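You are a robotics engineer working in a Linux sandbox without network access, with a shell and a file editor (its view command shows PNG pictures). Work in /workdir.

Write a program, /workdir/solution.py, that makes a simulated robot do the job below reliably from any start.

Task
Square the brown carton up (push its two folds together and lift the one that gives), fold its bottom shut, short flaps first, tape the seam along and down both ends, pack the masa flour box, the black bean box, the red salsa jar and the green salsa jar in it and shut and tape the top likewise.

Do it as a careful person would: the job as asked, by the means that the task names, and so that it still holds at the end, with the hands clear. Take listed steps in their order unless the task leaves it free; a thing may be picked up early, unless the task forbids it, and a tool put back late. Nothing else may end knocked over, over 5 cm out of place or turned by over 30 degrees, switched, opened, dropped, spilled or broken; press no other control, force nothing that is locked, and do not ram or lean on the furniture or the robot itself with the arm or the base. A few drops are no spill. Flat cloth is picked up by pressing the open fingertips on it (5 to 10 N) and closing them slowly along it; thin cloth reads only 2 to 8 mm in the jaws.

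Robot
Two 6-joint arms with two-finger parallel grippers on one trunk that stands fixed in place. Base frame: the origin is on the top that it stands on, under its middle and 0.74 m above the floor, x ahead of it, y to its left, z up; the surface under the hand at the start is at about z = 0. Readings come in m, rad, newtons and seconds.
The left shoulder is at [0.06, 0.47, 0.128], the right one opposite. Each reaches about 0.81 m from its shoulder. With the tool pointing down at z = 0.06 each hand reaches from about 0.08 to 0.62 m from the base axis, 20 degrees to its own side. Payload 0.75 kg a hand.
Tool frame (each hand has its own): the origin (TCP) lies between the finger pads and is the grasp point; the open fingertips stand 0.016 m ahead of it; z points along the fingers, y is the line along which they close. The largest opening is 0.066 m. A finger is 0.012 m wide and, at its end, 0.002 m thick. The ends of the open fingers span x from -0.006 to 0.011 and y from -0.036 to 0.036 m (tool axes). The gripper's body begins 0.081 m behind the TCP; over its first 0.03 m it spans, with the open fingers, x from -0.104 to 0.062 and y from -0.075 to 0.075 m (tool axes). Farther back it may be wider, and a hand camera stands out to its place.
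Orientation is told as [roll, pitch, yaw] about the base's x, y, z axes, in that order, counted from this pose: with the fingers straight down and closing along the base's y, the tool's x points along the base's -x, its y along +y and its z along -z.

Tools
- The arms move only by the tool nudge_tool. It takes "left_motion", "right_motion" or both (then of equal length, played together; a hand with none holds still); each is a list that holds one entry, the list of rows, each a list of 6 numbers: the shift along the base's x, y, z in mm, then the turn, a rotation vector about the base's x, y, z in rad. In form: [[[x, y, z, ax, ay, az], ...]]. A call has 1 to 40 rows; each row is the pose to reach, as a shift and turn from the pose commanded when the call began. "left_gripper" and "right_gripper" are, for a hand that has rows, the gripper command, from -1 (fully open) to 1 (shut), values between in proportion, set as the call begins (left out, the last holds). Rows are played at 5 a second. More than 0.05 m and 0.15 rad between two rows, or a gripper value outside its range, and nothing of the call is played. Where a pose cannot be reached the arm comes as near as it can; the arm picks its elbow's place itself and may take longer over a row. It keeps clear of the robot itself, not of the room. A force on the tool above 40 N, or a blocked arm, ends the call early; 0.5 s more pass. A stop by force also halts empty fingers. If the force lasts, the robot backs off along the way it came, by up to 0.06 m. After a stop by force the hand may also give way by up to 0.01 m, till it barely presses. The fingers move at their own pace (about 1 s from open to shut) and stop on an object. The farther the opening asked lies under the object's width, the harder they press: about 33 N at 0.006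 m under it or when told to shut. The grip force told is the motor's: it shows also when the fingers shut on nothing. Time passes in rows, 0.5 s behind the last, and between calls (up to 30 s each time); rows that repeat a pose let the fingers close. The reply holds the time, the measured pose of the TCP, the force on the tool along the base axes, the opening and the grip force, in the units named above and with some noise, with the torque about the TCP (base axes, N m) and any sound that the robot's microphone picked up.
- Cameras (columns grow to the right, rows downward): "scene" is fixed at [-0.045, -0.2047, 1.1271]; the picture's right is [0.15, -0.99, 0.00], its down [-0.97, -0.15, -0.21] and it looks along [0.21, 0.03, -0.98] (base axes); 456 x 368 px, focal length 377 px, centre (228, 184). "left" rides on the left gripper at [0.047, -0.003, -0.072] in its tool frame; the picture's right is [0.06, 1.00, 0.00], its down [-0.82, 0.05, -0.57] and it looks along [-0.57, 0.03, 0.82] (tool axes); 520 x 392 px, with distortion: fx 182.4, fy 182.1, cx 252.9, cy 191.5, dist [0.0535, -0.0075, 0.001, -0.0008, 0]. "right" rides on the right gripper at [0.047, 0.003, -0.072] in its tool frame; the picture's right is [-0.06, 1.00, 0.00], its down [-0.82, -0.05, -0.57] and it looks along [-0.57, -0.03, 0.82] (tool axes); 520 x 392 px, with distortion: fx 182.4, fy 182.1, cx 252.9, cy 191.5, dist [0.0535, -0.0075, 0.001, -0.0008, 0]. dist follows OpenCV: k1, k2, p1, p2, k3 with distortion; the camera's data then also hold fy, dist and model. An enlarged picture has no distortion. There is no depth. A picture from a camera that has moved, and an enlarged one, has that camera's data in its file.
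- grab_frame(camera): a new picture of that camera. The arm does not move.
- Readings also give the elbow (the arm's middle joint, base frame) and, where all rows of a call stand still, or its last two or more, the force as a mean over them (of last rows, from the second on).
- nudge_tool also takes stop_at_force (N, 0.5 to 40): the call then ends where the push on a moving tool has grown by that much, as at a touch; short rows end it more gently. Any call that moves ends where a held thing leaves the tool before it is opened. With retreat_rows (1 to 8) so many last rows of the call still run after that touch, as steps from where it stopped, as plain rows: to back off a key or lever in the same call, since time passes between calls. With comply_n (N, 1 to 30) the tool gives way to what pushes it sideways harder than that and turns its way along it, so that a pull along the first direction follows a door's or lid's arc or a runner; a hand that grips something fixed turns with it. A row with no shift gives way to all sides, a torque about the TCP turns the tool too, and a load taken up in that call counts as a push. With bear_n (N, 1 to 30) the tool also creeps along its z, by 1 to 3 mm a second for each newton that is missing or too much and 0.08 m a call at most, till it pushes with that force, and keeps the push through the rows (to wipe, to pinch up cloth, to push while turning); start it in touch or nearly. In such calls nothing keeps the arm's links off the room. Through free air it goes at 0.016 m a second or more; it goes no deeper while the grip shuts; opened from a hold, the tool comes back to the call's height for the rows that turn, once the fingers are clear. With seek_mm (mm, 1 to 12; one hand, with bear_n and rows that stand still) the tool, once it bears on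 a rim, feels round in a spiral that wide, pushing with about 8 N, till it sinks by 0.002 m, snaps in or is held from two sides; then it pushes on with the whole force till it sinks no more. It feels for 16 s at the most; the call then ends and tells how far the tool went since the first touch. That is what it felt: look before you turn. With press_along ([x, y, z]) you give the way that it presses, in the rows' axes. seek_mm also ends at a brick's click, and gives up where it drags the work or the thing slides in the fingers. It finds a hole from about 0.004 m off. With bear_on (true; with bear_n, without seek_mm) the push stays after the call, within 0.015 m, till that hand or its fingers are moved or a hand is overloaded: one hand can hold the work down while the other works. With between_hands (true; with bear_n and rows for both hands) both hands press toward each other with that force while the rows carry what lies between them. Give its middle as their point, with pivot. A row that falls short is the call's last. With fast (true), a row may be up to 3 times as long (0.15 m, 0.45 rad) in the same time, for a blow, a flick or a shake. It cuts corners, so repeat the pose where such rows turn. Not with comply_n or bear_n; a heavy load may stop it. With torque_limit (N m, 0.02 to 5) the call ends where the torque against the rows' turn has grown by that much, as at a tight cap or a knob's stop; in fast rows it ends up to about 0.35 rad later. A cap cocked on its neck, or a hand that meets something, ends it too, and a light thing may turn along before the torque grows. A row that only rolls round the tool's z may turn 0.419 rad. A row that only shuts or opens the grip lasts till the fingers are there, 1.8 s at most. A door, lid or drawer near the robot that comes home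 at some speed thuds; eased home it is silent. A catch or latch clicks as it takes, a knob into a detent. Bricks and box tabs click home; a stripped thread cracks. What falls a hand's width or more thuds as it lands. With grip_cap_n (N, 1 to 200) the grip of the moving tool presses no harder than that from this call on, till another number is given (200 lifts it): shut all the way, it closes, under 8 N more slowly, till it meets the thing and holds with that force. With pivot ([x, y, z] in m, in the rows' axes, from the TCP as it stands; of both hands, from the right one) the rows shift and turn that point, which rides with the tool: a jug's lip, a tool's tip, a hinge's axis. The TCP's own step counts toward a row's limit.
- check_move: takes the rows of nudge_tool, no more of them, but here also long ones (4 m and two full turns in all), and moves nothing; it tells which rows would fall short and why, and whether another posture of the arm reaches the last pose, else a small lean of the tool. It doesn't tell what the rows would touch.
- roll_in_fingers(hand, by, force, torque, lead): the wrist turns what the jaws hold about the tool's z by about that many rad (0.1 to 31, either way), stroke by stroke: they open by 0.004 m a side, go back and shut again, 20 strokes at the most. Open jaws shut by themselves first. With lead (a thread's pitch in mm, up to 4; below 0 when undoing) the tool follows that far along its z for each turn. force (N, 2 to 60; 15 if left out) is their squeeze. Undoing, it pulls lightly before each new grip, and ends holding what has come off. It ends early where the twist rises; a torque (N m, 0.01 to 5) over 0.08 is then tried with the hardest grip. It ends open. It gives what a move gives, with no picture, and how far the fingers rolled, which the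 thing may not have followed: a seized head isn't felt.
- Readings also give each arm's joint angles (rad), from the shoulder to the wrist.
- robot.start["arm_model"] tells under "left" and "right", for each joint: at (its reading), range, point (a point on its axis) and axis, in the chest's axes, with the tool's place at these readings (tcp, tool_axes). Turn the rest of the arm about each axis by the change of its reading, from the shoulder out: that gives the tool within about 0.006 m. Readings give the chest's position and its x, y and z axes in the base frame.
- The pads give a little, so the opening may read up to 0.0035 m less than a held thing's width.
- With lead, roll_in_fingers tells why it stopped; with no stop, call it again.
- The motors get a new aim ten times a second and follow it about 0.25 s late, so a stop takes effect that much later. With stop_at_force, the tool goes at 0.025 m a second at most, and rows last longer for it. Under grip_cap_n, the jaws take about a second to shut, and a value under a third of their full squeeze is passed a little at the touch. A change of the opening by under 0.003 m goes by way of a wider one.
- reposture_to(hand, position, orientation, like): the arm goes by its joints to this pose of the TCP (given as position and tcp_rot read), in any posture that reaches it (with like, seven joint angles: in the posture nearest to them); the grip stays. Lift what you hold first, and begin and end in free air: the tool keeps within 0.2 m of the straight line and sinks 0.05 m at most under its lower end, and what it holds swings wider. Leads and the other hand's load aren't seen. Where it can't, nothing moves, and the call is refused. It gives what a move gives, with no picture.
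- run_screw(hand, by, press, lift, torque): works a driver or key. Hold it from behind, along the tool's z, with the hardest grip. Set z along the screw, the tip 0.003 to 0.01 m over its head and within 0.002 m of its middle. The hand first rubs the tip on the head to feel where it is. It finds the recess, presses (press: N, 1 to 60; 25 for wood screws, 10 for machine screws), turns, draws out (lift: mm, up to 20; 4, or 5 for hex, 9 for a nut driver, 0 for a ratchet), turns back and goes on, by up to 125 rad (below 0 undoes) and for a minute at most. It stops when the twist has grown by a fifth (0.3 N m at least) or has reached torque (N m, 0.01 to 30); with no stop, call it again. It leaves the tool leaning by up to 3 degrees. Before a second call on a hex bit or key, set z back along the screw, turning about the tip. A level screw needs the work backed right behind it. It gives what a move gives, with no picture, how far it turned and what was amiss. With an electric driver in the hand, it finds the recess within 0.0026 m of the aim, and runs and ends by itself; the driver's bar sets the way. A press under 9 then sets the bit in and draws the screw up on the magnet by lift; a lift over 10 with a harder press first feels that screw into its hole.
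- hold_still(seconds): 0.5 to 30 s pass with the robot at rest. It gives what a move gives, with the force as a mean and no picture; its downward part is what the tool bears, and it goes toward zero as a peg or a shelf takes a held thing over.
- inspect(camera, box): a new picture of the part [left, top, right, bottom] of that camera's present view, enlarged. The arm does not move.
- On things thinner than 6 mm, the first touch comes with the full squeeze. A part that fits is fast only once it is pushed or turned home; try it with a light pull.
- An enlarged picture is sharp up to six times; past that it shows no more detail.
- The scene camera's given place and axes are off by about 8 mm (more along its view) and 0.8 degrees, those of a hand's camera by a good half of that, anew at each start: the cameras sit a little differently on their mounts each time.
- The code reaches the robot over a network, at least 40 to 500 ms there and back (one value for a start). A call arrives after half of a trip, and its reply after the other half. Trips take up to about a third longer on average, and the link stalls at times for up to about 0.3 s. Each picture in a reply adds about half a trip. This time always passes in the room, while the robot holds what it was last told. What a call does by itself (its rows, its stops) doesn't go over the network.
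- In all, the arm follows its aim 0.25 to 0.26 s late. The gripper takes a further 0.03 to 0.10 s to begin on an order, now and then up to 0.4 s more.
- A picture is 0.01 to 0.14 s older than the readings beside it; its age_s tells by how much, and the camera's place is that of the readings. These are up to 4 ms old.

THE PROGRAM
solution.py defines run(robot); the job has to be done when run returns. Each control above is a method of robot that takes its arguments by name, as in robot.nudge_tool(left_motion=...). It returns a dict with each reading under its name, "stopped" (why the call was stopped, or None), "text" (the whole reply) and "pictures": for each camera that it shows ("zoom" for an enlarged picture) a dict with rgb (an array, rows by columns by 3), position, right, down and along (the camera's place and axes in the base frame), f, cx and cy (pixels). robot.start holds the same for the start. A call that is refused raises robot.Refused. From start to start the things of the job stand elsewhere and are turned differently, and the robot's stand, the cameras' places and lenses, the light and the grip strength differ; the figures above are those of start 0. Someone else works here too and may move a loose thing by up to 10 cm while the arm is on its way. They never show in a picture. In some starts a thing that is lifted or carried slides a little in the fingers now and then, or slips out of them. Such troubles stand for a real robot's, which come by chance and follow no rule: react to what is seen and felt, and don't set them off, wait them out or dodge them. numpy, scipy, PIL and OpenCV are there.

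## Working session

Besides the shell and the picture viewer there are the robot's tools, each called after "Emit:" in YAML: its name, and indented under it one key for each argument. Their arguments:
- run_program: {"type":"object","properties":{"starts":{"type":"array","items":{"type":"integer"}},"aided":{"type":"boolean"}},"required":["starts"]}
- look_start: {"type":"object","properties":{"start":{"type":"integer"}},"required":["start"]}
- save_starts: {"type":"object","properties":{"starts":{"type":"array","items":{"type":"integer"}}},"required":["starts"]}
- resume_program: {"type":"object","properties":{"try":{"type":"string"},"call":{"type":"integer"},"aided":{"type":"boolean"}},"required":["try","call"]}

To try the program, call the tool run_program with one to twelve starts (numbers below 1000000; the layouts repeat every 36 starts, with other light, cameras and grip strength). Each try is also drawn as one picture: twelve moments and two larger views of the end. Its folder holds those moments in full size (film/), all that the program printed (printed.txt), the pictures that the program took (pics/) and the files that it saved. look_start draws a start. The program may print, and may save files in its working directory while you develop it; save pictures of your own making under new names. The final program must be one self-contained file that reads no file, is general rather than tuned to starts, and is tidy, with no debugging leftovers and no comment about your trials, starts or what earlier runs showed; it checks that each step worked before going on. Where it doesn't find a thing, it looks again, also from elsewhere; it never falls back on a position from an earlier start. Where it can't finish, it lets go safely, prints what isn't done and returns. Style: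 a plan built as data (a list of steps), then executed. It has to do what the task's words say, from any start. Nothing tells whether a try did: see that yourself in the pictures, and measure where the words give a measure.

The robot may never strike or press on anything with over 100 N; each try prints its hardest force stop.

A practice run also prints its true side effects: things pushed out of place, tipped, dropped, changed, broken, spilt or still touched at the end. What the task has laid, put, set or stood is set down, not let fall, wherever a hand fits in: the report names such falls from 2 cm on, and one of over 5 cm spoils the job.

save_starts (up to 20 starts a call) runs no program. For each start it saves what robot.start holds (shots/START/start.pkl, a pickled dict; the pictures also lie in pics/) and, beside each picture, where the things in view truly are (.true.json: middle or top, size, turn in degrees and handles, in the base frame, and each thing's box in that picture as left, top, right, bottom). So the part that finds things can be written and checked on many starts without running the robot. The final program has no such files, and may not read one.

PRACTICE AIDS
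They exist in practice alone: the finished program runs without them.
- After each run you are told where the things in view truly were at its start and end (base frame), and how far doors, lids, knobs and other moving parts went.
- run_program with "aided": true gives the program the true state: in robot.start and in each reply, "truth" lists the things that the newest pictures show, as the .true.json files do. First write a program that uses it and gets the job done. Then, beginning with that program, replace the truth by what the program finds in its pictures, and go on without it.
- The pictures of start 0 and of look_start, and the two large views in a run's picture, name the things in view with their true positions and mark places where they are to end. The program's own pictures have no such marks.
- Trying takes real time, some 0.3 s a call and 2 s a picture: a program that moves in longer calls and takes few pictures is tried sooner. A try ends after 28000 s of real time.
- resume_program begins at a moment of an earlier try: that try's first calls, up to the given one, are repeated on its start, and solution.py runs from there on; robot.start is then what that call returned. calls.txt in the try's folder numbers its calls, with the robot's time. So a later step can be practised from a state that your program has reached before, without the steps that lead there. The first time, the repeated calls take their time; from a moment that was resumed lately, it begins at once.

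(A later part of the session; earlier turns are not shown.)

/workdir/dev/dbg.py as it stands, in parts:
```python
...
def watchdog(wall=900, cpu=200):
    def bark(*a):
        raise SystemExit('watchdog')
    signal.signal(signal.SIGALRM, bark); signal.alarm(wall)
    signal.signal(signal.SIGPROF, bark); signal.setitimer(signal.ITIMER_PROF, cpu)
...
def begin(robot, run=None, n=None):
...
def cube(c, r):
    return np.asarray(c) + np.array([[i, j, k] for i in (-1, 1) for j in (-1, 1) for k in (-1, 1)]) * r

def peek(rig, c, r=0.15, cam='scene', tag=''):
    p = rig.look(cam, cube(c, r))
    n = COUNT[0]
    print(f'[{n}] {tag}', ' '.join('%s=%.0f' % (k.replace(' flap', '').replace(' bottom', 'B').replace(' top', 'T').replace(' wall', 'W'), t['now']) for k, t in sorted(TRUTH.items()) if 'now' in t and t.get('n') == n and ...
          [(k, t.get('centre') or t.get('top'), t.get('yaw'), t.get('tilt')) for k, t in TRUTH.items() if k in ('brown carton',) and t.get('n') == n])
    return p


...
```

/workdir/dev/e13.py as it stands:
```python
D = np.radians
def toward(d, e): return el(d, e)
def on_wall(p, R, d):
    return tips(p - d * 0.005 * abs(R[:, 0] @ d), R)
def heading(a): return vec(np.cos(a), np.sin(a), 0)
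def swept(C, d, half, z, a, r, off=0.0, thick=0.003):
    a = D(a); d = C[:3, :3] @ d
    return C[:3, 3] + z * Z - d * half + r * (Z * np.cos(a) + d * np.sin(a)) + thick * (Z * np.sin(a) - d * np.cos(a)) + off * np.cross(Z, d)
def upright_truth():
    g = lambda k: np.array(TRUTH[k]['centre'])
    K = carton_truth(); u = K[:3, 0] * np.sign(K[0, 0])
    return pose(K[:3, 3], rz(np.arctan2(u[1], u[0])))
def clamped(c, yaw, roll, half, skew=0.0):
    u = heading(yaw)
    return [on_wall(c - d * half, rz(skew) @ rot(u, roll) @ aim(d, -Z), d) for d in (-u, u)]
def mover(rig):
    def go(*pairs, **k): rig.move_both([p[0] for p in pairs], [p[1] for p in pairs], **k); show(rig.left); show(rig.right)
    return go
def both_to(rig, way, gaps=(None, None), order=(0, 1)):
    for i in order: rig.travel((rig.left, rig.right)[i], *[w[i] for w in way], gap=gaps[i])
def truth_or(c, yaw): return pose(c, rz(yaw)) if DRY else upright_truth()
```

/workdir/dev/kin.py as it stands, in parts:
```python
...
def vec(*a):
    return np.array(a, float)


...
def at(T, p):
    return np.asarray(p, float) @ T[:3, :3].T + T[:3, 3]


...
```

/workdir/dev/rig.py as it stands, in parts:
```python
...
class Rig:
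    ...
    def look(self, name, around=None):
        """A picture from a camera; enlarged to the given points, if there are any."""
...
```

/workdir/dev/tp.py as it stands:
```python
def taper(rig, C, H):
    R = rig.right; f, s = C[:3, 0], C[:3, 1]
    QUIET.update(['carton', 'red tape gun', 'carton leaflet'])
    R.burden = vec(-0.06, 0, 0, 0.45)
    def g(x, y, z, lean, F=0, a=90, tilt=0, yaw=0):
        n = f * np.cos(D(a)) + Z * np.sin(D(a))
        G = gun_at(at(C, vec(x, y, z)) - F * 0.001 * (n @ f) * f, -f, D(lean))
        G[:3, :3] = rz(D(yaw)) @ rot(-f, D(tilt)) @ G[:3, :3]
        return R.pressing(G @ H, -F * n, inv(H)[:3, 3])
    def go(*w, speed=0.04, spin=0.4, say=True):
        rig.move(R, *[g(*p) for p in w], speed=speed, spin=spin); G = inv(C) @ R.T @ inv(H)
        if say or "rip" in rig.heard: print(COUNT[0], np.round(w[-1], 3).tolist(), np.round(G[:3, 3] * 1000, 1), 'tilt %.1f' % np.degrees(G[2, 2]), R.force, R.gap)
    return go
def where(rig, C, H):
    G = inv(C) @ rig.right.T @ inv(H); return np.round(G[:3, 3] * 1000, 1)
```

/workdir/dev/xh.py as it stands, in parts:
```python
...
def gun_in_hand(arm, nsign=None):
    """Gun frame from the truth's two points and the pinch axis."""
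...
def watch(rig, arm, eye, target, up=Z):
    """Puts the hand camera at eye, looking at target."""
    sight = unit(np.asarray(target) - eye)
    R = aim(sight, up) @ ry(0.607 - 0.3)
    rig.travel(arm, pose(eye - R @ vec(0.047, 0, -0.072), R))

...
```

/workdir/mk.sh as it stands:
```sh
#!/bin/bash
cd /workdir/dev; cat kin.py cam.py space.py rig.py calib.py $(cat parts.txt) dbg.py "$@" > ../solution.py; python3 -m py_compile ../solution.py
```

View /workdir/tmp/m.png

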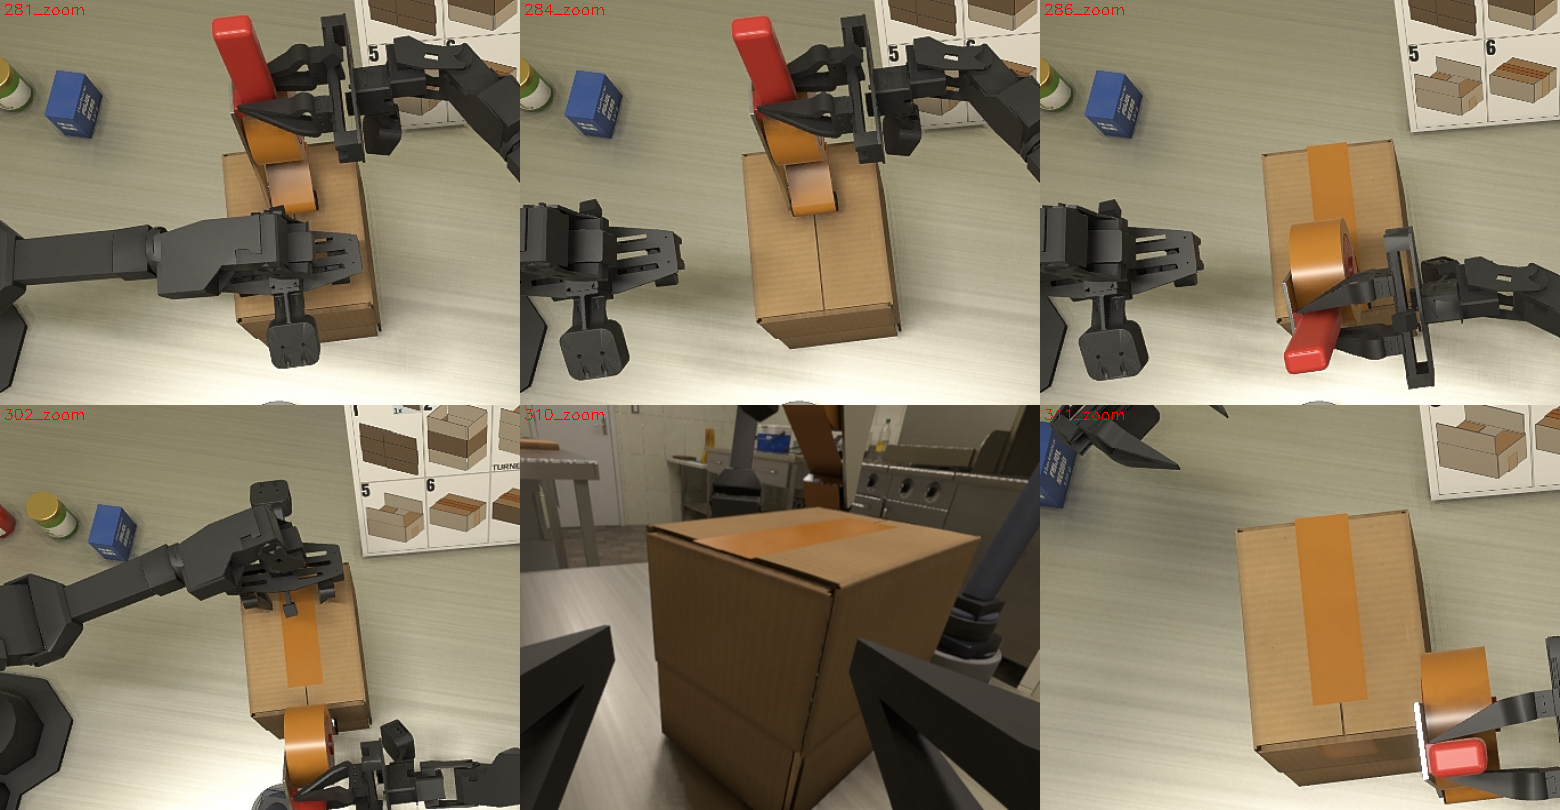

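```bash
cd /workdir/dev; cat > e27.py <<'EOF'
def run(robot):
    watchdog(800)
    rig, (C, H) = begin(robot, 51, 258)
    L, R = rig.left, rig.right; f, s = C[:3, 0], C[:3, 1]; spot = C[:3, 3]
    go = taper(rig, C, H); z = 0.066
    gun_in_hand(R)
    go((-0.16, -0.1, 0.09, 10), (-0.079, 0.0, 0.09, 0), speed=0.1)
    # low view of the roller from the far end
    watch(rig, L, at(C, vec(0.02, 0.19, 0.085)), at(C, vec(-0.079, 0, 0.06)))
    for x, F in ((-0.079, 5), (-0.096, 5)):
        go((x, 0, z + 0.01, 0, 0, 90, -2), (x, 0, z, 0, F, 90, -2)); rig.look('left', cube(at(C, vec(x, 0, 0.06)), 0.03))
        for t in np.arange(-1.5, 2.1, 0.5):
            if 'rip' in rig.heard: break
            go((x, 0, z, 0, F, 90, t))
        rig.look('left', cube(at(C, vec(x, 0, 0.06)), 0.03))
        go((x, 0, z + 0.012, 0), say=False)
    go((-0.08, -0.14, 0.1, 0), speed=0.1)
    peek(rig, at(C, vec(-0.05, 0, 0.04)), 0.07)
EOF
../mk.sh xh.py e13.py e19.py tp.py e27.py; ../dry.py
```

```text
 
dry run OK, calls 286
```

```bash
cd /workdir; ls; ls dev; wc -l dev/*.py; cat dev/e27.py; cat dev/tp.py; cat dev/e26.py
```

```text
__pycache__
dev
dry.py
f2.py
fitarm.py
lib.py
mk.sh
mont.py
pics
pr.sh
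runs
shots
solution.py
start0
tmp
base.py
calib.py
cam.py
dbg.py
e1.py
e10.py
e11.py
e12.py
e13.py
e14.py
e15.py
e16.py
e17.py
e18.py
e19.py
e2.py
e20.py
e21.py
e22.py
e23.py
e24.py
e25.py
e26.py
e27.py
e3.py
e4.py
e5.py
e6.py
e7.py
e8.py
e9.py
e_cal.py
e_cal2.py
kin.py
parts.txt
rig.py
space.py
tp.py
xh.py
  125 dev/base.py
  175 dev/calib.py
   38 dev/cam.py
  102 dev/dbg.py
   22 dev/e1.py
   11 dev/e10.py
   36 dev/e11.py
   28 dev/e12.py
   21 dev/e13.py
   51 dev/e14.py
   29 dev/e15.py
   21 dev/e16.py
   28 dev/e17.py
   38 dev/e18.py
   49 dev/e19.py
   28 dev/e2.py
    7 dev/e20.py
   26 dev/e21.py
   19 dev/e22.py
   37 dev/e23.py
   30 dev/e24.py
   17 dev/e25.py
   33 dev/e26.py
   18 dev/e27.py
   33 dev/e3.py
   19 dev/e4.py
   22 dev/e5.py
   24 dev/e6.py
   17 dev/e7.py
   22 dev/e8.py
   36 dev/e9.py
   26 dev/e_cal.py
   26 dev/e_cal2.py
  139 dev/kin.py
  269 dev/rig.py
   74 dev/space.py
   15 dev/tp.py
  102 dev/xh.py
 1813 total
def run(robot):
    watchdog(800)
    rig, (C, H) = begin(robot, 51, 258)
    L, R = rig.left, rig.right; f, s = C[:3, 0], C[:3, 1]; spot = C[:3, 3]
    go = taper(rig, C, H); z = 0.066
    gun_in_hand(R)
    go((-0.16, -0.1, 0.09, 10), (-0.079, 0.0, 0.09, 0), speed=0.1)
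    # low view of the roller from the far end
    watch(rig, L, at(C, vec(0.02, 0.19, 0.085)), at(C, vec(-0.079, 0, 0.06)))
    for x, F in ((-0.079, 5), (-0.096, 5)):
        go((x, 0, z + 0.01, 0, 0, 90, -2), (x, 0, z, 0, F, 90, -2)); rig.look('left', cube(at(C, vec(x, 0, 0.06)), 0.03))
        for t in np.arange(-1.5, 2.1, 0.5):
            if 'rip' in rig.heard: break
            go((x, 0, z, 0, F, 90, t))
        rig.look('left', cube(at(C, vec(x, 0, 0.06)), 0.03))
        go((x, 0, z + 0.012, 0), say=False)
    go((-0.08, -0.14, 0.1, 0), speed=0.1)
    peek(rig, at(C, vec(-0.05, 0, 0.04)), 0.07)
def taper(rig, C, H):
    R = rig.right; f, s = C[:3, 0], C[:3, 1]
    QUIET.update(['carton', 'red tape gun', 'carton leaflet'])
    R.burden = vec(-0.06, 0, 0, 0.45)
    def g(x, y, z, lean, F=0, a=90, tilt=0, yaw=0):
        n = f * np.cos(D(a)) + Z * np.sin(D(a))
        G = gun_at(at(C, vec(x, y, z)) - F * 0.001 * (n @ f) * f, -f, D(lean))
        G[:3, :3] = rz(D(yaw)) @ rot(-f, D(tilt)) @ G[:3, :3]
        return R.pressing(G @ H, -F * n, inv(H)[:3, 3])
    def go(*w, speed=0.04, spin=0.4, say=True):
        rig.move(R, *[g(*p) for p in w], speed=speed, spin=spin); G = inv(C) @ R.T @ inv(H)
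        if say or "rip" in rig.heard: print(COUNT[0], np.round(w[-1], 3).tolist(), np.round(G[:3, 3] * 1000, 1), 'tilt %.1f' % np.degrees(G[2, 2]), R.force, R.gap)
    return go
def where(rig, C, H):
    G = inv(C) @ rig.right.T @ inv(H); return np.round(G[:3, 3] * 1000, 1)
def run(robot):
    watchdog(800)
    rig, (C, H) = begin(robot, 37, 207)
    L, R = rig.left, rig.right; f, s = C[:3, 0], C[:3, 1]; spot = C[:3, 3]
    go = taper(rig, C, H)
    rig.boxes['carton'] = (C, vec(0.108, 0.078, 0.055))
    T = shift(L.aimed, 0.015 * Z); rig.move(L, L.pressing(T, -17 * Z), speed=0.05); show(L); peek(rig, spot + 0.05 * Z, 0.17)
    y = 0.002
    go((0.14, y, 0.07, -5), (0.135, y, -0.015, -15), speed=0.1); rig.settle(R)
    for z in np.arange(-0.015, 0.047, 0.006):
        go((0.12, y, z, -15, 3, 0), say=False)
    go((0.124, y, 0.058, -10), (0.12, y, 0.075, -5), (0.098, y, 0.075, -5))
    for x in (0.098, 0.08, 0.06, 0.04, 0.022):
        go((x, y, 0.066, -5, 6))
    peek(rig, spot + 0.05 * Z, 0.17)
    save(rig, extra=(C, H))
    rig.move(L, shift(T, 0.008 * Z), speed=0.05)
    rig.move(L, shift(L.aimed, 0.03 * Z + 0.01 * s), shift(L.aimed, 0.07 * Z + 0.18 * s)); peek(rig, spot + 0.05 * Z, 0.17)
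    go((-0.098, y, 0.067, 30, 5))
    peek(rig, spot + 0.05 * Z, 0.17)
    save(rig, extra=(C, H))
    way = [tips(at(C, vec(0.05, 0, 0.054 + h)), aim(-Z, -f)) for h in (0.05, 0.01, -0.001)]; way[-1] = L.pressing(way[-1], -14 * Z)
    rig.travel(L, *way); rig.move(L, *way[1:], speed=0.05); show(L)
    go((-0.1, y, 0.075, 35), (-0.126, y, 0.072, 50), (-0.127, y, 0.045, 55))
    for z in np.arange(0.045, -0.016, -0.006):
        go((-0.12, y, z, 55, 3, 180), say=False)
    peek(rig, spot + 0.05 * Z, 0.2)
    go((-0.135, y, -0.015, 55)); go((-0.145, y, -0.015, 30)); go((-0.16, y, -0.015, 15));  go((-0.16, y - 0.1, 0.05, 15))
    rig.move(L, way[0])
    rig.boxes['carton'] = (C, vec(0.125, 0.095, 0.07))
    watch(rig, L, at(C, vec(0.26, 0.16, 0.10)), at(C, vec(0.1, 0, 0.03))); peek(rig, at(C, vec(0.09, 0, 0.03)), 0.08, 'left')
    peek(rig, spot + 0.05 * Z, 0.13)
    save(rig, extra=(C, H))
```

```bash
cd /workdir; cat dev/kin.py dev/cam.py dev/space.py dev/rig.py
```

```text
import numpy as np
from scipy.spatial.transform import Rotation as Rot

DOWN = np.diag([-1.0, 1.0, -1.0])
X, Y, Z = np.eye(3)
SIDES = ('left', 'right')


def vec(*a):
    return np.array(a, float)


def unit(v):
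    v = np.asarray(v, float)
    return v / np.linalg.norm(v)


def rot(axis, angle):
    return Rot.from_rotvec(np.asarray(axis, float) * angle).as_matrix()


def rotvec(R):
    return Rot.from_matrix(R).as_rotvec()


def pose(p, R=None):
    T = np.eye(4)
    T[:3, 3] = p
    if R is not None:
        T[:3, :3] = R
    return T


def inv(T):
    return pose(-T[:3, :3].T @ T[:3, 3], T[:3, :3].T)


def at(T, p):
    return np.asarray(p, float) @ T[:3, :3].T + T[:3, 3]


def aim(z, back):
    """Tool axes with the fingers along z and the hand camera on the side of `back`."""
    z = unit(z)
    x = unit(np.asarray(back, float) - z * np.dot(back, z))
    return np.column_stack([x, np.cross(z, x), z])


def blend(A, B, t):
    R = Rot.from_rotvec(rotvec(B[:3, :3] @ A[:3, :3].T) * t).as_matrix() @ A[:3, :3]
    return pose(A[:3, 3] + (B[:3, 3] - A[:3, 3]) * t, R)


def apart(A, B):
    return np.linalg.norm(A[:3, 3] - B[:3, 3]), np.linalg.norm(rotvec(A[:3, :3] @ B[:3, :3].T))


SHOULDER = {'left': vec(0.06, 0.47, 0.128), 'right': vec(0.06, -0.47, 0.128)}
SIGN = {'left': vec(-1, 1, 1, -1, 1, -1), 'right': vec(1, 1, 1, 1, 1, 1)}
UPPER, FORE, HAND = vec(0.0596, 0, 0.3), 0.3, 0.1998
LOW = vec(-3.054, -1.815, 0.035, -3.054, -1.832, -3.054)
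HIGH = vec(3.054, 1.221, 3.106, 3.054, 2.199, 3.054)


def rz(a):
    c, s = np.cos(a), np.sin(a)
    return np.array([[c, -s, 0], [s, c, 0], [0, 0, 1.0]])


def ry(a):
    c, s = np.cos(a), np.sin(a)
    return np.array([[c, 0, s], [0, 1.0, 0], [-s, 0, c]])


def rx(a):
    c, s = np.cos(a), np.sin(a)
    return np.array([[1.0, 0, 0], [0, c, -s], [0, s, c]])


def chain(side, q):
    """Tool pose, joint points and joint axes; q is counted as for the right arm."""
    R0 = rz(q[0])
    R1 = R0 @ ry(q[1])
    R2 = R1 @ ry(q[2])
    R3 = R2 @ rz(q[3])
    R4 = R3 @ ry(q[4])
    s = SHOULDER[side]
    e = s + R1 @ UPPER
    w = e + R2[:, 2] * FORE
    T = pose(w + R4[:, 2] * HAND, R4 @ rz(q[5]))
    return T, np.array([s, s, e, w, w, w]), np.array([Z, R0[:, 1], R0[:, 1], R2[:, 2], R3[:, 1], R4[:, 2]])


def fk(side, q):
    return chain(side, q)[0]


def jacobian(side, q):
    T, points, axes = chain(side, q)
    return np.vstack([np.cross(axes, T[:3, 3] - points).T, axes.T])


def wrap(a):
    return (a + np.pi) % (2 * np.pi) - np.pi


def ik(side, T, near=None):
    """Joint angles for a tool pose, in the posture nearest to `near`; None if out of reach."""
    w = T[:3, 3] - T[:3, 2] * HAND - SHOULDER[side]
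    upper, lead = np.linalg.norm(UPPER), np.arctan2(UPPER[0], UPPER[2])
    r, d = np.hypot(w[0], w[1]), np.linalg.norm(w)
    c = (d * d - upper ** 2 - FORE ** 2) / (2 * upper * FORE)
    if abs(c) > 1:
        return None
    bend = np.arccos(c)
    q0 = np.arctan2(w[1], w[0])
    q1 = np.arctan2(r, w[2]) - np.arctan2(FORE * np.sin(bend), upper + FORE * c) - lead
    q2 = bend + lead
    M = (rz(q0) @ ry(q1 + q2)).T @ T[:3, :3]
    q3, q4, q5 = np.arctan2(M[1, 2], M[0, 2]), np.arccos(np.clip(M[2, 2], -1, 1)), np.arctan2(M[2, 1], -M[2, 0])
    both = [vec(q0, q1, q2, q3, q4, q5), vec(q0, q1, q2, wrap(q3 + np.pi), -q4, wrap(q5 + np.pi))]
    if near is None:
        return min(both, key=lambda q: abs(q[3]))
    for q in both:
        q[[3, 5]] = near[[3, 5]] + wrap(q[[3, 5]] - near[[3, 5]])
    return min(both, key=lambda q: np.abs(q - near).sum())


def postures(side, T):
    """All joint angles within the limits for a tool pose."""
    q = ik(side, T)
    if q is None:
        return []
    flipped = vec(*q[:3], wrap(q[3] + np.pi), -q[4], wrap(q[5] + np.pi))
    return [p for p in (q, flipped) if margin(p) > 0]


def margin(q):
    return -1.0 if q is None else min((q - LOW).min(), (HIGH - q).min())
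import cv2
from scipy.ndimage import map_coordinates
from scipy.optimize import least_squares


class Camera:
    """A picture with its lens and its place (columns of T: right, down, along)."""

    def __init__(self, pic, T=None):
        self.rgb = pic.get('rgb')
        self.K = np.array([[pic['f'], 0, pic['cx']], [0, pic.get('fy', pic['f']), pic['cy']], [0, 0, 1]])
        self.dist = np.array(pic.get('dist', np.zeros(5)), float)
        R = Rot.from_matrix(np.column_stack([pic['right'], pic['down'], pic['along']])).as_matrix()
        self.told = pose(pic['position'], R)
        self.T = self.told if T is None else T

    def project(self, points, T=None):
        p = at(inv(self.T if T is None else T), points)
        x, y = np.moveaxis(p[..., :2] / np.maximum(p[..., 2:], 1e-3), -1, 0)
        k1, k2, p1, p2, _ = self.dist
        r = np.minimum(x * x + y * y, 4.0)
        s = 1 + k1 * r + k2 * r * r
        u = x * s + 2 * p1 * x * y + p2 * (r + 2 * x * x)
        v = y * s + p1 * (r + 2 * y * y) + 2 * p2 * x * y
        return np.stack([self.K[0, 0] * u + self.K[0, 2], self.K[1, 1] * v + self.K[1, 2]], -1) - 0.5

    def local_rays(self, px):
        px = np.asarray(px, float) + 0.5
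        n = cv2.undistortPointsIter(px.reshape(-1, 1, 2), self.K, self.dist, None, None, (3, 30, 1e-6)).reshape(px.shape)
        d = np.concatenate([n, np.ones(px.shape[:-1] + (1,))], -1)
        return d / np.linalg.norm(d, axis=-1, keepdims=True)

    def rays(self, px):
        return self.local_rays(px) @ self.T[:3, :3].T

    def on_plane(self, px, z=0.0):
        d = self.rays(px)
        return self.T[:3, 3] + d * (z - self.T[2, 3]) / d[..., 2:]


# Balls that cover the hand (tool axes: x, y, z, radius) and the table's fixtures (middle, half sizes).
HULL = np.array([(3, 34, 11, 8), (3, -34, 11, 8), (3, 0, 11, 8), (0, 39, -12, 17), (0, -39, -12, 17), (-2, 40, -45, 28),
                 (-2, -40, -45, 28), (0, 56, -85, 27), (0, -56, -85, 27), (0, 0, -85, 27), (45, 0, -81, 22),
                 (-88, 0, -117, 32), (-50, 0, -115, 22), (-9, 0, -125, 35), (0, 0, -165, 36), (0, 0, -200, 42)]) / 1000
FIXTURES = {'pole': (pose((0, 0, 0.6)), vec(0.02, 0.02, 0.6)), 'pole foot': (pose((0, 0, 0)), vec(0.045, 0.045, 0.03)),
            'table': (pose((0, 0, -0.5)), vec(2, 2, 0.5)), 'wall': (pose((1.18, 0, 0)), vec(0.5, 2, 2)),
            'left base': (pose((0.04, 0.47, 0)), vec(0.09, 0.08, 0.1)),
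            'right base': (pose((0.04, -0.47, 0)), vec(0.09, 0.08, 0.1))}


def balls(side, q, load=None):
    """Balls that cover the forearm, the hand and what it holds."""
    T, points, _ = chain(side, q)
    hull = HULL if load is None else np.vstack([HULL, load])
    forearm = np.linspace(points[2], points[3], 6)[:-1]
    return np.vstack([at(T, hull[:, :3]), forearm]), np.r_[hull[:, 3], [0.042] * 5]


class Space:
    """The room round one arm: boxes, and the other arm as it stands."""

    def __init__(self, side, boxes, other, load=None):
        self.side, self.other, self.load, self.names = side, other, load, list(boxes)
        self.frames = np.array([inv(T) for T, _ in boxes.values()])
        self.halves = np.array([half for _, half in boxes.values()])

    def gaps(self, q):
        """The arm's distance from each box and, last, from the other arm."""
        p, r = balls(self.side, q, self.load)
        d = abs(p @ self.frames[:, :3, :3].transpose(0, 2, 1) + self.frames[:, None, :3, 3]) - self.halves[:, None]
        boxes = np.linalg.norm(d.clip(0), axis=2) + d.max(2).clip(None, 0) - r
        arms = np.linalg.norm(p[:, None] - self.other[0], axis=2) - r[:, None] - self.other[1]
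        return np.r_[boxes.min(1), arms.min()]

    def route(self, start, goal, room=0.02):
        """Corners of a free way through joint space; near its ends it may be as tight as they are."""
        ends = [(q, self.gaps(q) - 0.002) for q in (start, goal)]

        def free(a, b):
            n = int(np.abs(b - a).max() / 0.04) + 2
            for t in (np.arange(n) * 0.618 + 0.5) % 1:
                q = a + (b - a) * t
                need = np.min([g + 0.03 * np.abs(q - e).max() for e, g in ends], 0).clip(None, room)
                if (self.gaps(q) < need).any():
                    return False
            return True

        if free(start, goal):
            return [goal]
        chance = np.random.default_rng(0)
        trees, best = [[[start]], [[goal]]], None
        for i in range(600):
            spread = 0.15 + i / 600
            q = start + (goal - start) * chance.uniform(size=6) + chance.normal(size=6) * spread - vec(0, 0.2, 0.1, 0, 0, 0)
            if margin(q) < 0.1:
                continue
            ways = []
            for tree in trees:
                near = sorted(tree, key=lambda way: length(way + [q]) + length([way[-1], q]))[:2]
                way = next((way + [q] for way in near if free(way[-1], q)), None)
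                if way:
                    tree.append(way)
                    ways.append(way)
            if len(ways) == 2:
                best = min(filter(None, (best, ways[0] + ways[1][-2::-1])), key=length)
            if best and i > 40:
                return best[1:]
        raise Trouble('the %s arm finds no free way' % self.side)


def length(way):
    return np.linalg.norm(np.diff(way, axis=0) * vec(1.5, 1.5, 1.5, 1, 1, 0.6), axis=1).sum()


class Trouble(Exception):
    """A step did not work."""


OPEN = 0.066
GIVE = vec(0, 0.0312, 0.0276, 0.108, 0.084, 0)
FRICTION = vec(0.0048, 0.0026, 0.0079, 0.0021, 0.0017, 0.0044)
LOAD_FRICTION = vec(0, 0.52, 0.06, 0.18, 0.38, 0)
STIFFNESS = vec(70, 265, 227, 77, 99, 45)


def path_of(start, targets, speed=0.15, spin=0.6):
    """Poses at five a second on straight lines through the targets."""
    out = []
    for end in targets:
        d, a = apart(start, end)
        n = max(1, int(np.ceil(5 * max(d / speed, a / spin))))
        out += [blend(start, end, (i + 1) / n) for i in range(n)]
        start = end
    return out


class Arm:
    """What is known of one arm. Joint angles and poses are the true ones, after calibration."""

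    def __init__(self, side, reading):
        self.side = side
        self.offset = np.zeros(6)
        self.lens = np.eye(4)
        self.lean = np.zeros(6)
        self.trim = np.zeros(6)
        self.load = None
        self.burden = np.zeros(4)
        self.take(reading)
        self.resync()

    def take(self, reading):
        self.raw = np.delete(reading[self.side + '_joint angles'], 2) * SIGN[self.side]
        turn = Rot.from_euler('xyz', reading[self.side + '_tcp_rot']).as_matrix() @ DOWN
        self.told = pose(reading[self.side + '_position'], turn)
        self.gap = reading[self.side + '_finger_gap']
        self.squeeze = reading[self.side + '_grasp_force']
        self.force = np.array(reading[self.side + '_wrist_force'])
        self.torque = np.array(reading[self.side + '_wrist_torque'])

    def sag(self, q):
        """How far the soft joints hang beyond their command; the burden is a place on the tool and a share of the hand's weight."""
        T, points, axes = chain(self.side, q)
        levers = (0.37 * vec(0, 1, 0, 0, 0, 0)[:, None] * (points[2] - points) + 0.21 * vec(0, 1, 1, 0, 0, 0)[:, None] * (points[3] - points)
                  + at(T, vec(-0.015, 0, -0.125)) - points + self.burden[3] * (at(T, self.burden[:3]) - points))
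        return -np.cross(axes, levers)[:, 2] * GIVE

    def resync(self):
        """After a stop the command is the pose that the arm stands in."""
        self.cmd, self.goal, self.anchored = self.told, self.q, False
        self.lean, self.trim = np.zeros(6), np.zeros(6)

    @property
    def q(self):
        return self.raw + self.offset

    @property
    def T(self):
        return fk(self.side, self.q) @ inv(fk(self.side, self.raw)) @ self.told

    @property
    def aimed(self):
        return fk(self.side, self.goal)

    def solve(self, poses, near=None):
        """Joint angles along a path of poses."""
        out, q = [], self.goal if near is None else near
        for T in poses:
            q = ik(self.side, T, q)
            if margin(None if q is None else q - self.offset) < 0.01:
                raise Trouble('the %s arm cannot reach %s' % (self.side, np.round(T[:3, 3], 3)))
            out.append(q)
        return out

    def pressing(self, T, force, point=(0, 0, 0.017)):
        """The pose to aim at so that the tool, held up at T, pushes with this force at one of its points."""
        q = ik(self.side, T, self.goal)
        if q is None:
            return T
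        _, points, axes = chain(self.side, q)
        return fk(self.side, q + np.cross(axes, at(T, point) - points) @ force / STIFFNESS)

    def swing(self, q, start=None, pace=1.0):
        """Joint angles along a straight line in joint space."""
        start = self.goal if start is None else start
        P = [fk(self.side, start + (q - start) * t) for t in np.linspace(0, 1, 11)]
        d, a = np.max([apart(A, B) for A, B in zip(P, P[1:])], 0) * 10
        n = int(max(d / 0.042, a / 0.135, np.abs(q - start).max() / 0.17) / pace) + 1
        return [start + (q - start) * (i + 1) / n for i in range(n)]

    def commands(self, joints):
        """Poses to command so that the joints, soft and sticky, pass through these angles."""
        out = []
        for q in joints:
            sag = self.sag(q)
            friction = FRICTION + LOAD_FRICTION * abs(sag)
            self.lean = np.clip(self.lean + 5 * (q - self.goal) / friction, -1, 1)
            self.goal = q
            out.append(fk(self.side, q - self.offset - sag + self.lean * friction + self.trim))
        return out


class Rig:
    """The robot's controls, in true poses."""

    def __init__(self, robot):
        self.robot = robot
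        self.arms = {s: Arm(s, robot.start) for s in SIDES}
        self.left, self.right = self.arms['left'], self.arms['right']
        scene = robot.start['pictures']['scene']
        self.frame = scene['rgb'].shape[1::-1]
        self.scene = Camera(scene)
        self.lenses = {s: Camera(robot.start['pictures'][s]) for s in SIDES}
        self.mounts = {s: inv(self.arms[s].told) @ self.lenses[s].told for s in SIDES}
        self.heard = ''
        self.boxes = dict(FIXTURES)

    def call(self, name, **args):
        reply = getattr(self.robot, name)(**args)
        if 'left_position' in reply:
            for arm in self.arms.values():
                arm.take(reply)
        return reply

    def play(self, joints, gaps=None, **options):
        """Runs the arms together through lists of joint angles; False if they were stopped."""
        n = max(len(j) for j in joints.values())
        cmds = {a: a.commands(list(j) + [j[-1]] * (n - len(j))) for a, j in joints.items()}
        rows, last = {a: [] for a in cmds}, {a: a.cmd for a in cmds}
        for i in range(n):
            steps = [apart(last[a], c[i]) for a, c in cmds.items()]
            k = int(max(max(d / 0.049, t / 0.147) for d, t in steps)) + 1
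            for a, c in cmds.items():
                rows[a] += [blend(last[a], c[i], (j + 1) / k) for j in range(k)]
                last[a] = c[i]
        for i in range(0, len(rows[a]), 40):
            args = dict(options)
            for a, poses in rows.items():
                args[a.side + '_motion'] = [[
                    np.r_[(T[:3, 3] - a.cmd[:3, 3]) * 1000, rotvec(T[:3, :3] @ a.cmd[:3, :3].T)].round(5).tolist()
                    for T in poses[i:i + 40]]]
                a.cmd = poses[i:i + 40][-1]
                if gaps and a in gaps:
                    args[a.side + '_gripper'] = float(1 - 2 * np.clip(gaps[a] / OPEN, 0, 1))
            reply = self.call('nudge_tool', **args)
            self.heard = reply['text']
            if reply['stopped'] or 'out of reach' in reply['text']:
                for a in rows:
                    a.resync()
                return False
        return True

    def move(self, arm, *targets, speed=0.15, spin=0.6, gap=None, **options):
        joints = arm.solve(path_of(arm.aimed, targets, speed, spin))
        return self.play({arm: joints}, None if gap is None else {arm: gap}, **options)

    def move_both(self, left, right, speed=0.15, spin=0.6, gaps=None):
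        """Both hands through their targets, arriving at each pair together."""
        paths, last = {self.left: [], self.right: []}, (self.left.aimed, self.right.aimed)
        for pair in zip(left, right):
            n = max(len(path_of(A, [B], speed, spin)) for A, B in zip(last, pair))
            for path, A, B in zip(paths.values(), last, pair):
                path += [blend(A, B, (i + 1) / n) for i in range(n)]
            last = pair
        return self.play({a: a.solve(p) for a, p in paths.items()}, gaps)

    def swing(self, goals, gaps=None, pace=1.0):
        """Moves arms by their joints; a goal is a pose, joint angles or a list of those."""
        joints = {}
        for arm, targets in goals.items():
            joints[arm], last = [], arm.goal
            for g in targets if isinstance(targets, list) else [targets]:
                q = g if g.ndim == 1 else arm.solve([g], last)[0]
                joints[arm] += arm.swing(q, last, pace)
                last = q
            arm.trim = np.zeros(6)
        return self.play(joints, gaps)

    def other(self, arm):
        return self.left if arm is self.right else self.right

    def space(self, arm):
        other = self.other(arm)
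        return Space(arm.side, self.boxes, balls(other.side, other.goal, other.load), arm.load)

    def posture(self, arm, poses):
        """The joint angles nearest to the present ones from which the tool can pass through these poses."""
        path = [poses[0]] + path_of(poses[0], poses[1:])
        for q in sorted(postures(arm.side, poses[0]), key=lambda q: length([arm.goal, q])):
            try:
                joints = arm.solve(path, q)
            except Trouble:
                continue
            if len(joints) < 2 or np.abs(np.diff(joints, axis=0)).max() < 0.6:
                return q
        raise Trouble('the %s arm cannot reach %s' % (arm.side, np.round(poses[-1][:3, 3], 3)))

    def travel(self, arm, goal, *onward, gap=None):
        """Goes round what is in the way, to joint angles or to a pose from which the onward poses are reached."""
        q = goal if goal.ndim == 1 else self.posture(arm, [goal, *onward])
        for _ in range(3):
            if not arm.anchored or apart(arm.T, arm.aimed)[0] > 0.007:
                self.anchor(arm, arm.q)
            corners, start = [], arm.goal
            for end in self.space(arm).route(arm.goal, q):
                if start[4] * end[4] < 0:
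                    before, after = np.clip((start[4] - np.sign(start[4]) * vec(0.2, -0.2)) / (start[4] - end[4]), 0, 1)
                    self.swing({arm: corners + [start + (end - start) * before]})
                    self.anchor(arm, start + (end - start) * after)
                    corners = []
                corners.append(end)
                start = end
            if self.swing({arm: corners}, None if gap is None else {arm: gap}) and np.abs(arm.q - q).max() < 0.2:
                return
            arm.resync()
        raise Trouble('the %s arm was stopped on its way' % arm.side)

    def anchor(self, arm, q):
        """Commands joint angles outright; this also takes the wrist through its stretched posture."""
        arm.trim = np.zeros(6)
        T = arm.commands([q])[0]
        self.call('reposture_to', hand=arm.side, position=T[:3, 3].tolist(),
                  orientation=Rot.from_matrix(T[:3, :3] @ DOWN).as_euler('xyz').tolist(),
                  like=np.insert((q - arm.offset) * SIGN[arm.side], 2, 0).tolist())
        arm.cmd, arm.anchored = T, True

    def settle(self, *arms, within=0.0015, tries=2):
        """Takes out what the joints have fallen short by, in free air."""
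        for _ in range(tries):
            off = [a for a in arms if apart(a.T, a.aimed)[0] > within]
            if not off:
                return
            for a in off:
                error = a.goal - a.q
                a.lean = np.where(abs(error) > 0.002, np.sign(error), a.lean)
                a.trim += np.clip(error, -0.01, 0.01) * 0.8
            self.play({a: [a.goal] for a in off})

    def grip(self, arm, gap, rows=4, **options):
        return self.play({arm: [arm.goal] * rows}, {arm: gap}, **options)

    def place_of(self, name):
        if name == 'scene':
            return self.scene.T
        return self.arms[name].T @ self.mounts[name] @ self.arms[name].lens

    def look(self, name, around=None):
        """A picture from a camera; enlarged to the given points, if there are any."""
        if around is None:
            picture = self.call('grab_frame', camera=name)['pictures'][name]
        else:
            lens = self.scene if name == 'scene' else self.lenses[name]
            size = vec(*lens.rgb.shape[1::-1])
            px = np.clip(lens.project(around, self.place_of(name)), 0, size)
            half = size / 2 * np.clip((np.ptp(px, axis=0) / size).max(), 1 / 6, 1)
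            middle = np.clip((px.min(0) + px.max(0)) / 2, half, size - half)
            box = np.r_[middle - half, middle + half].round().astype(int).tolist()
            picture = self.call('inspect', camera=name, box=box)['pictures']['zoom']
        camera = Camera(picture)
        told = self.scene.told if name == 'scene' else self.arms[name].told @ self.mounts[name]
        camera.T = self.place_of(name) @ pose(np.zeros(3), told[:3, :3].T @ camera.told[:3, :3])
        return camera
```

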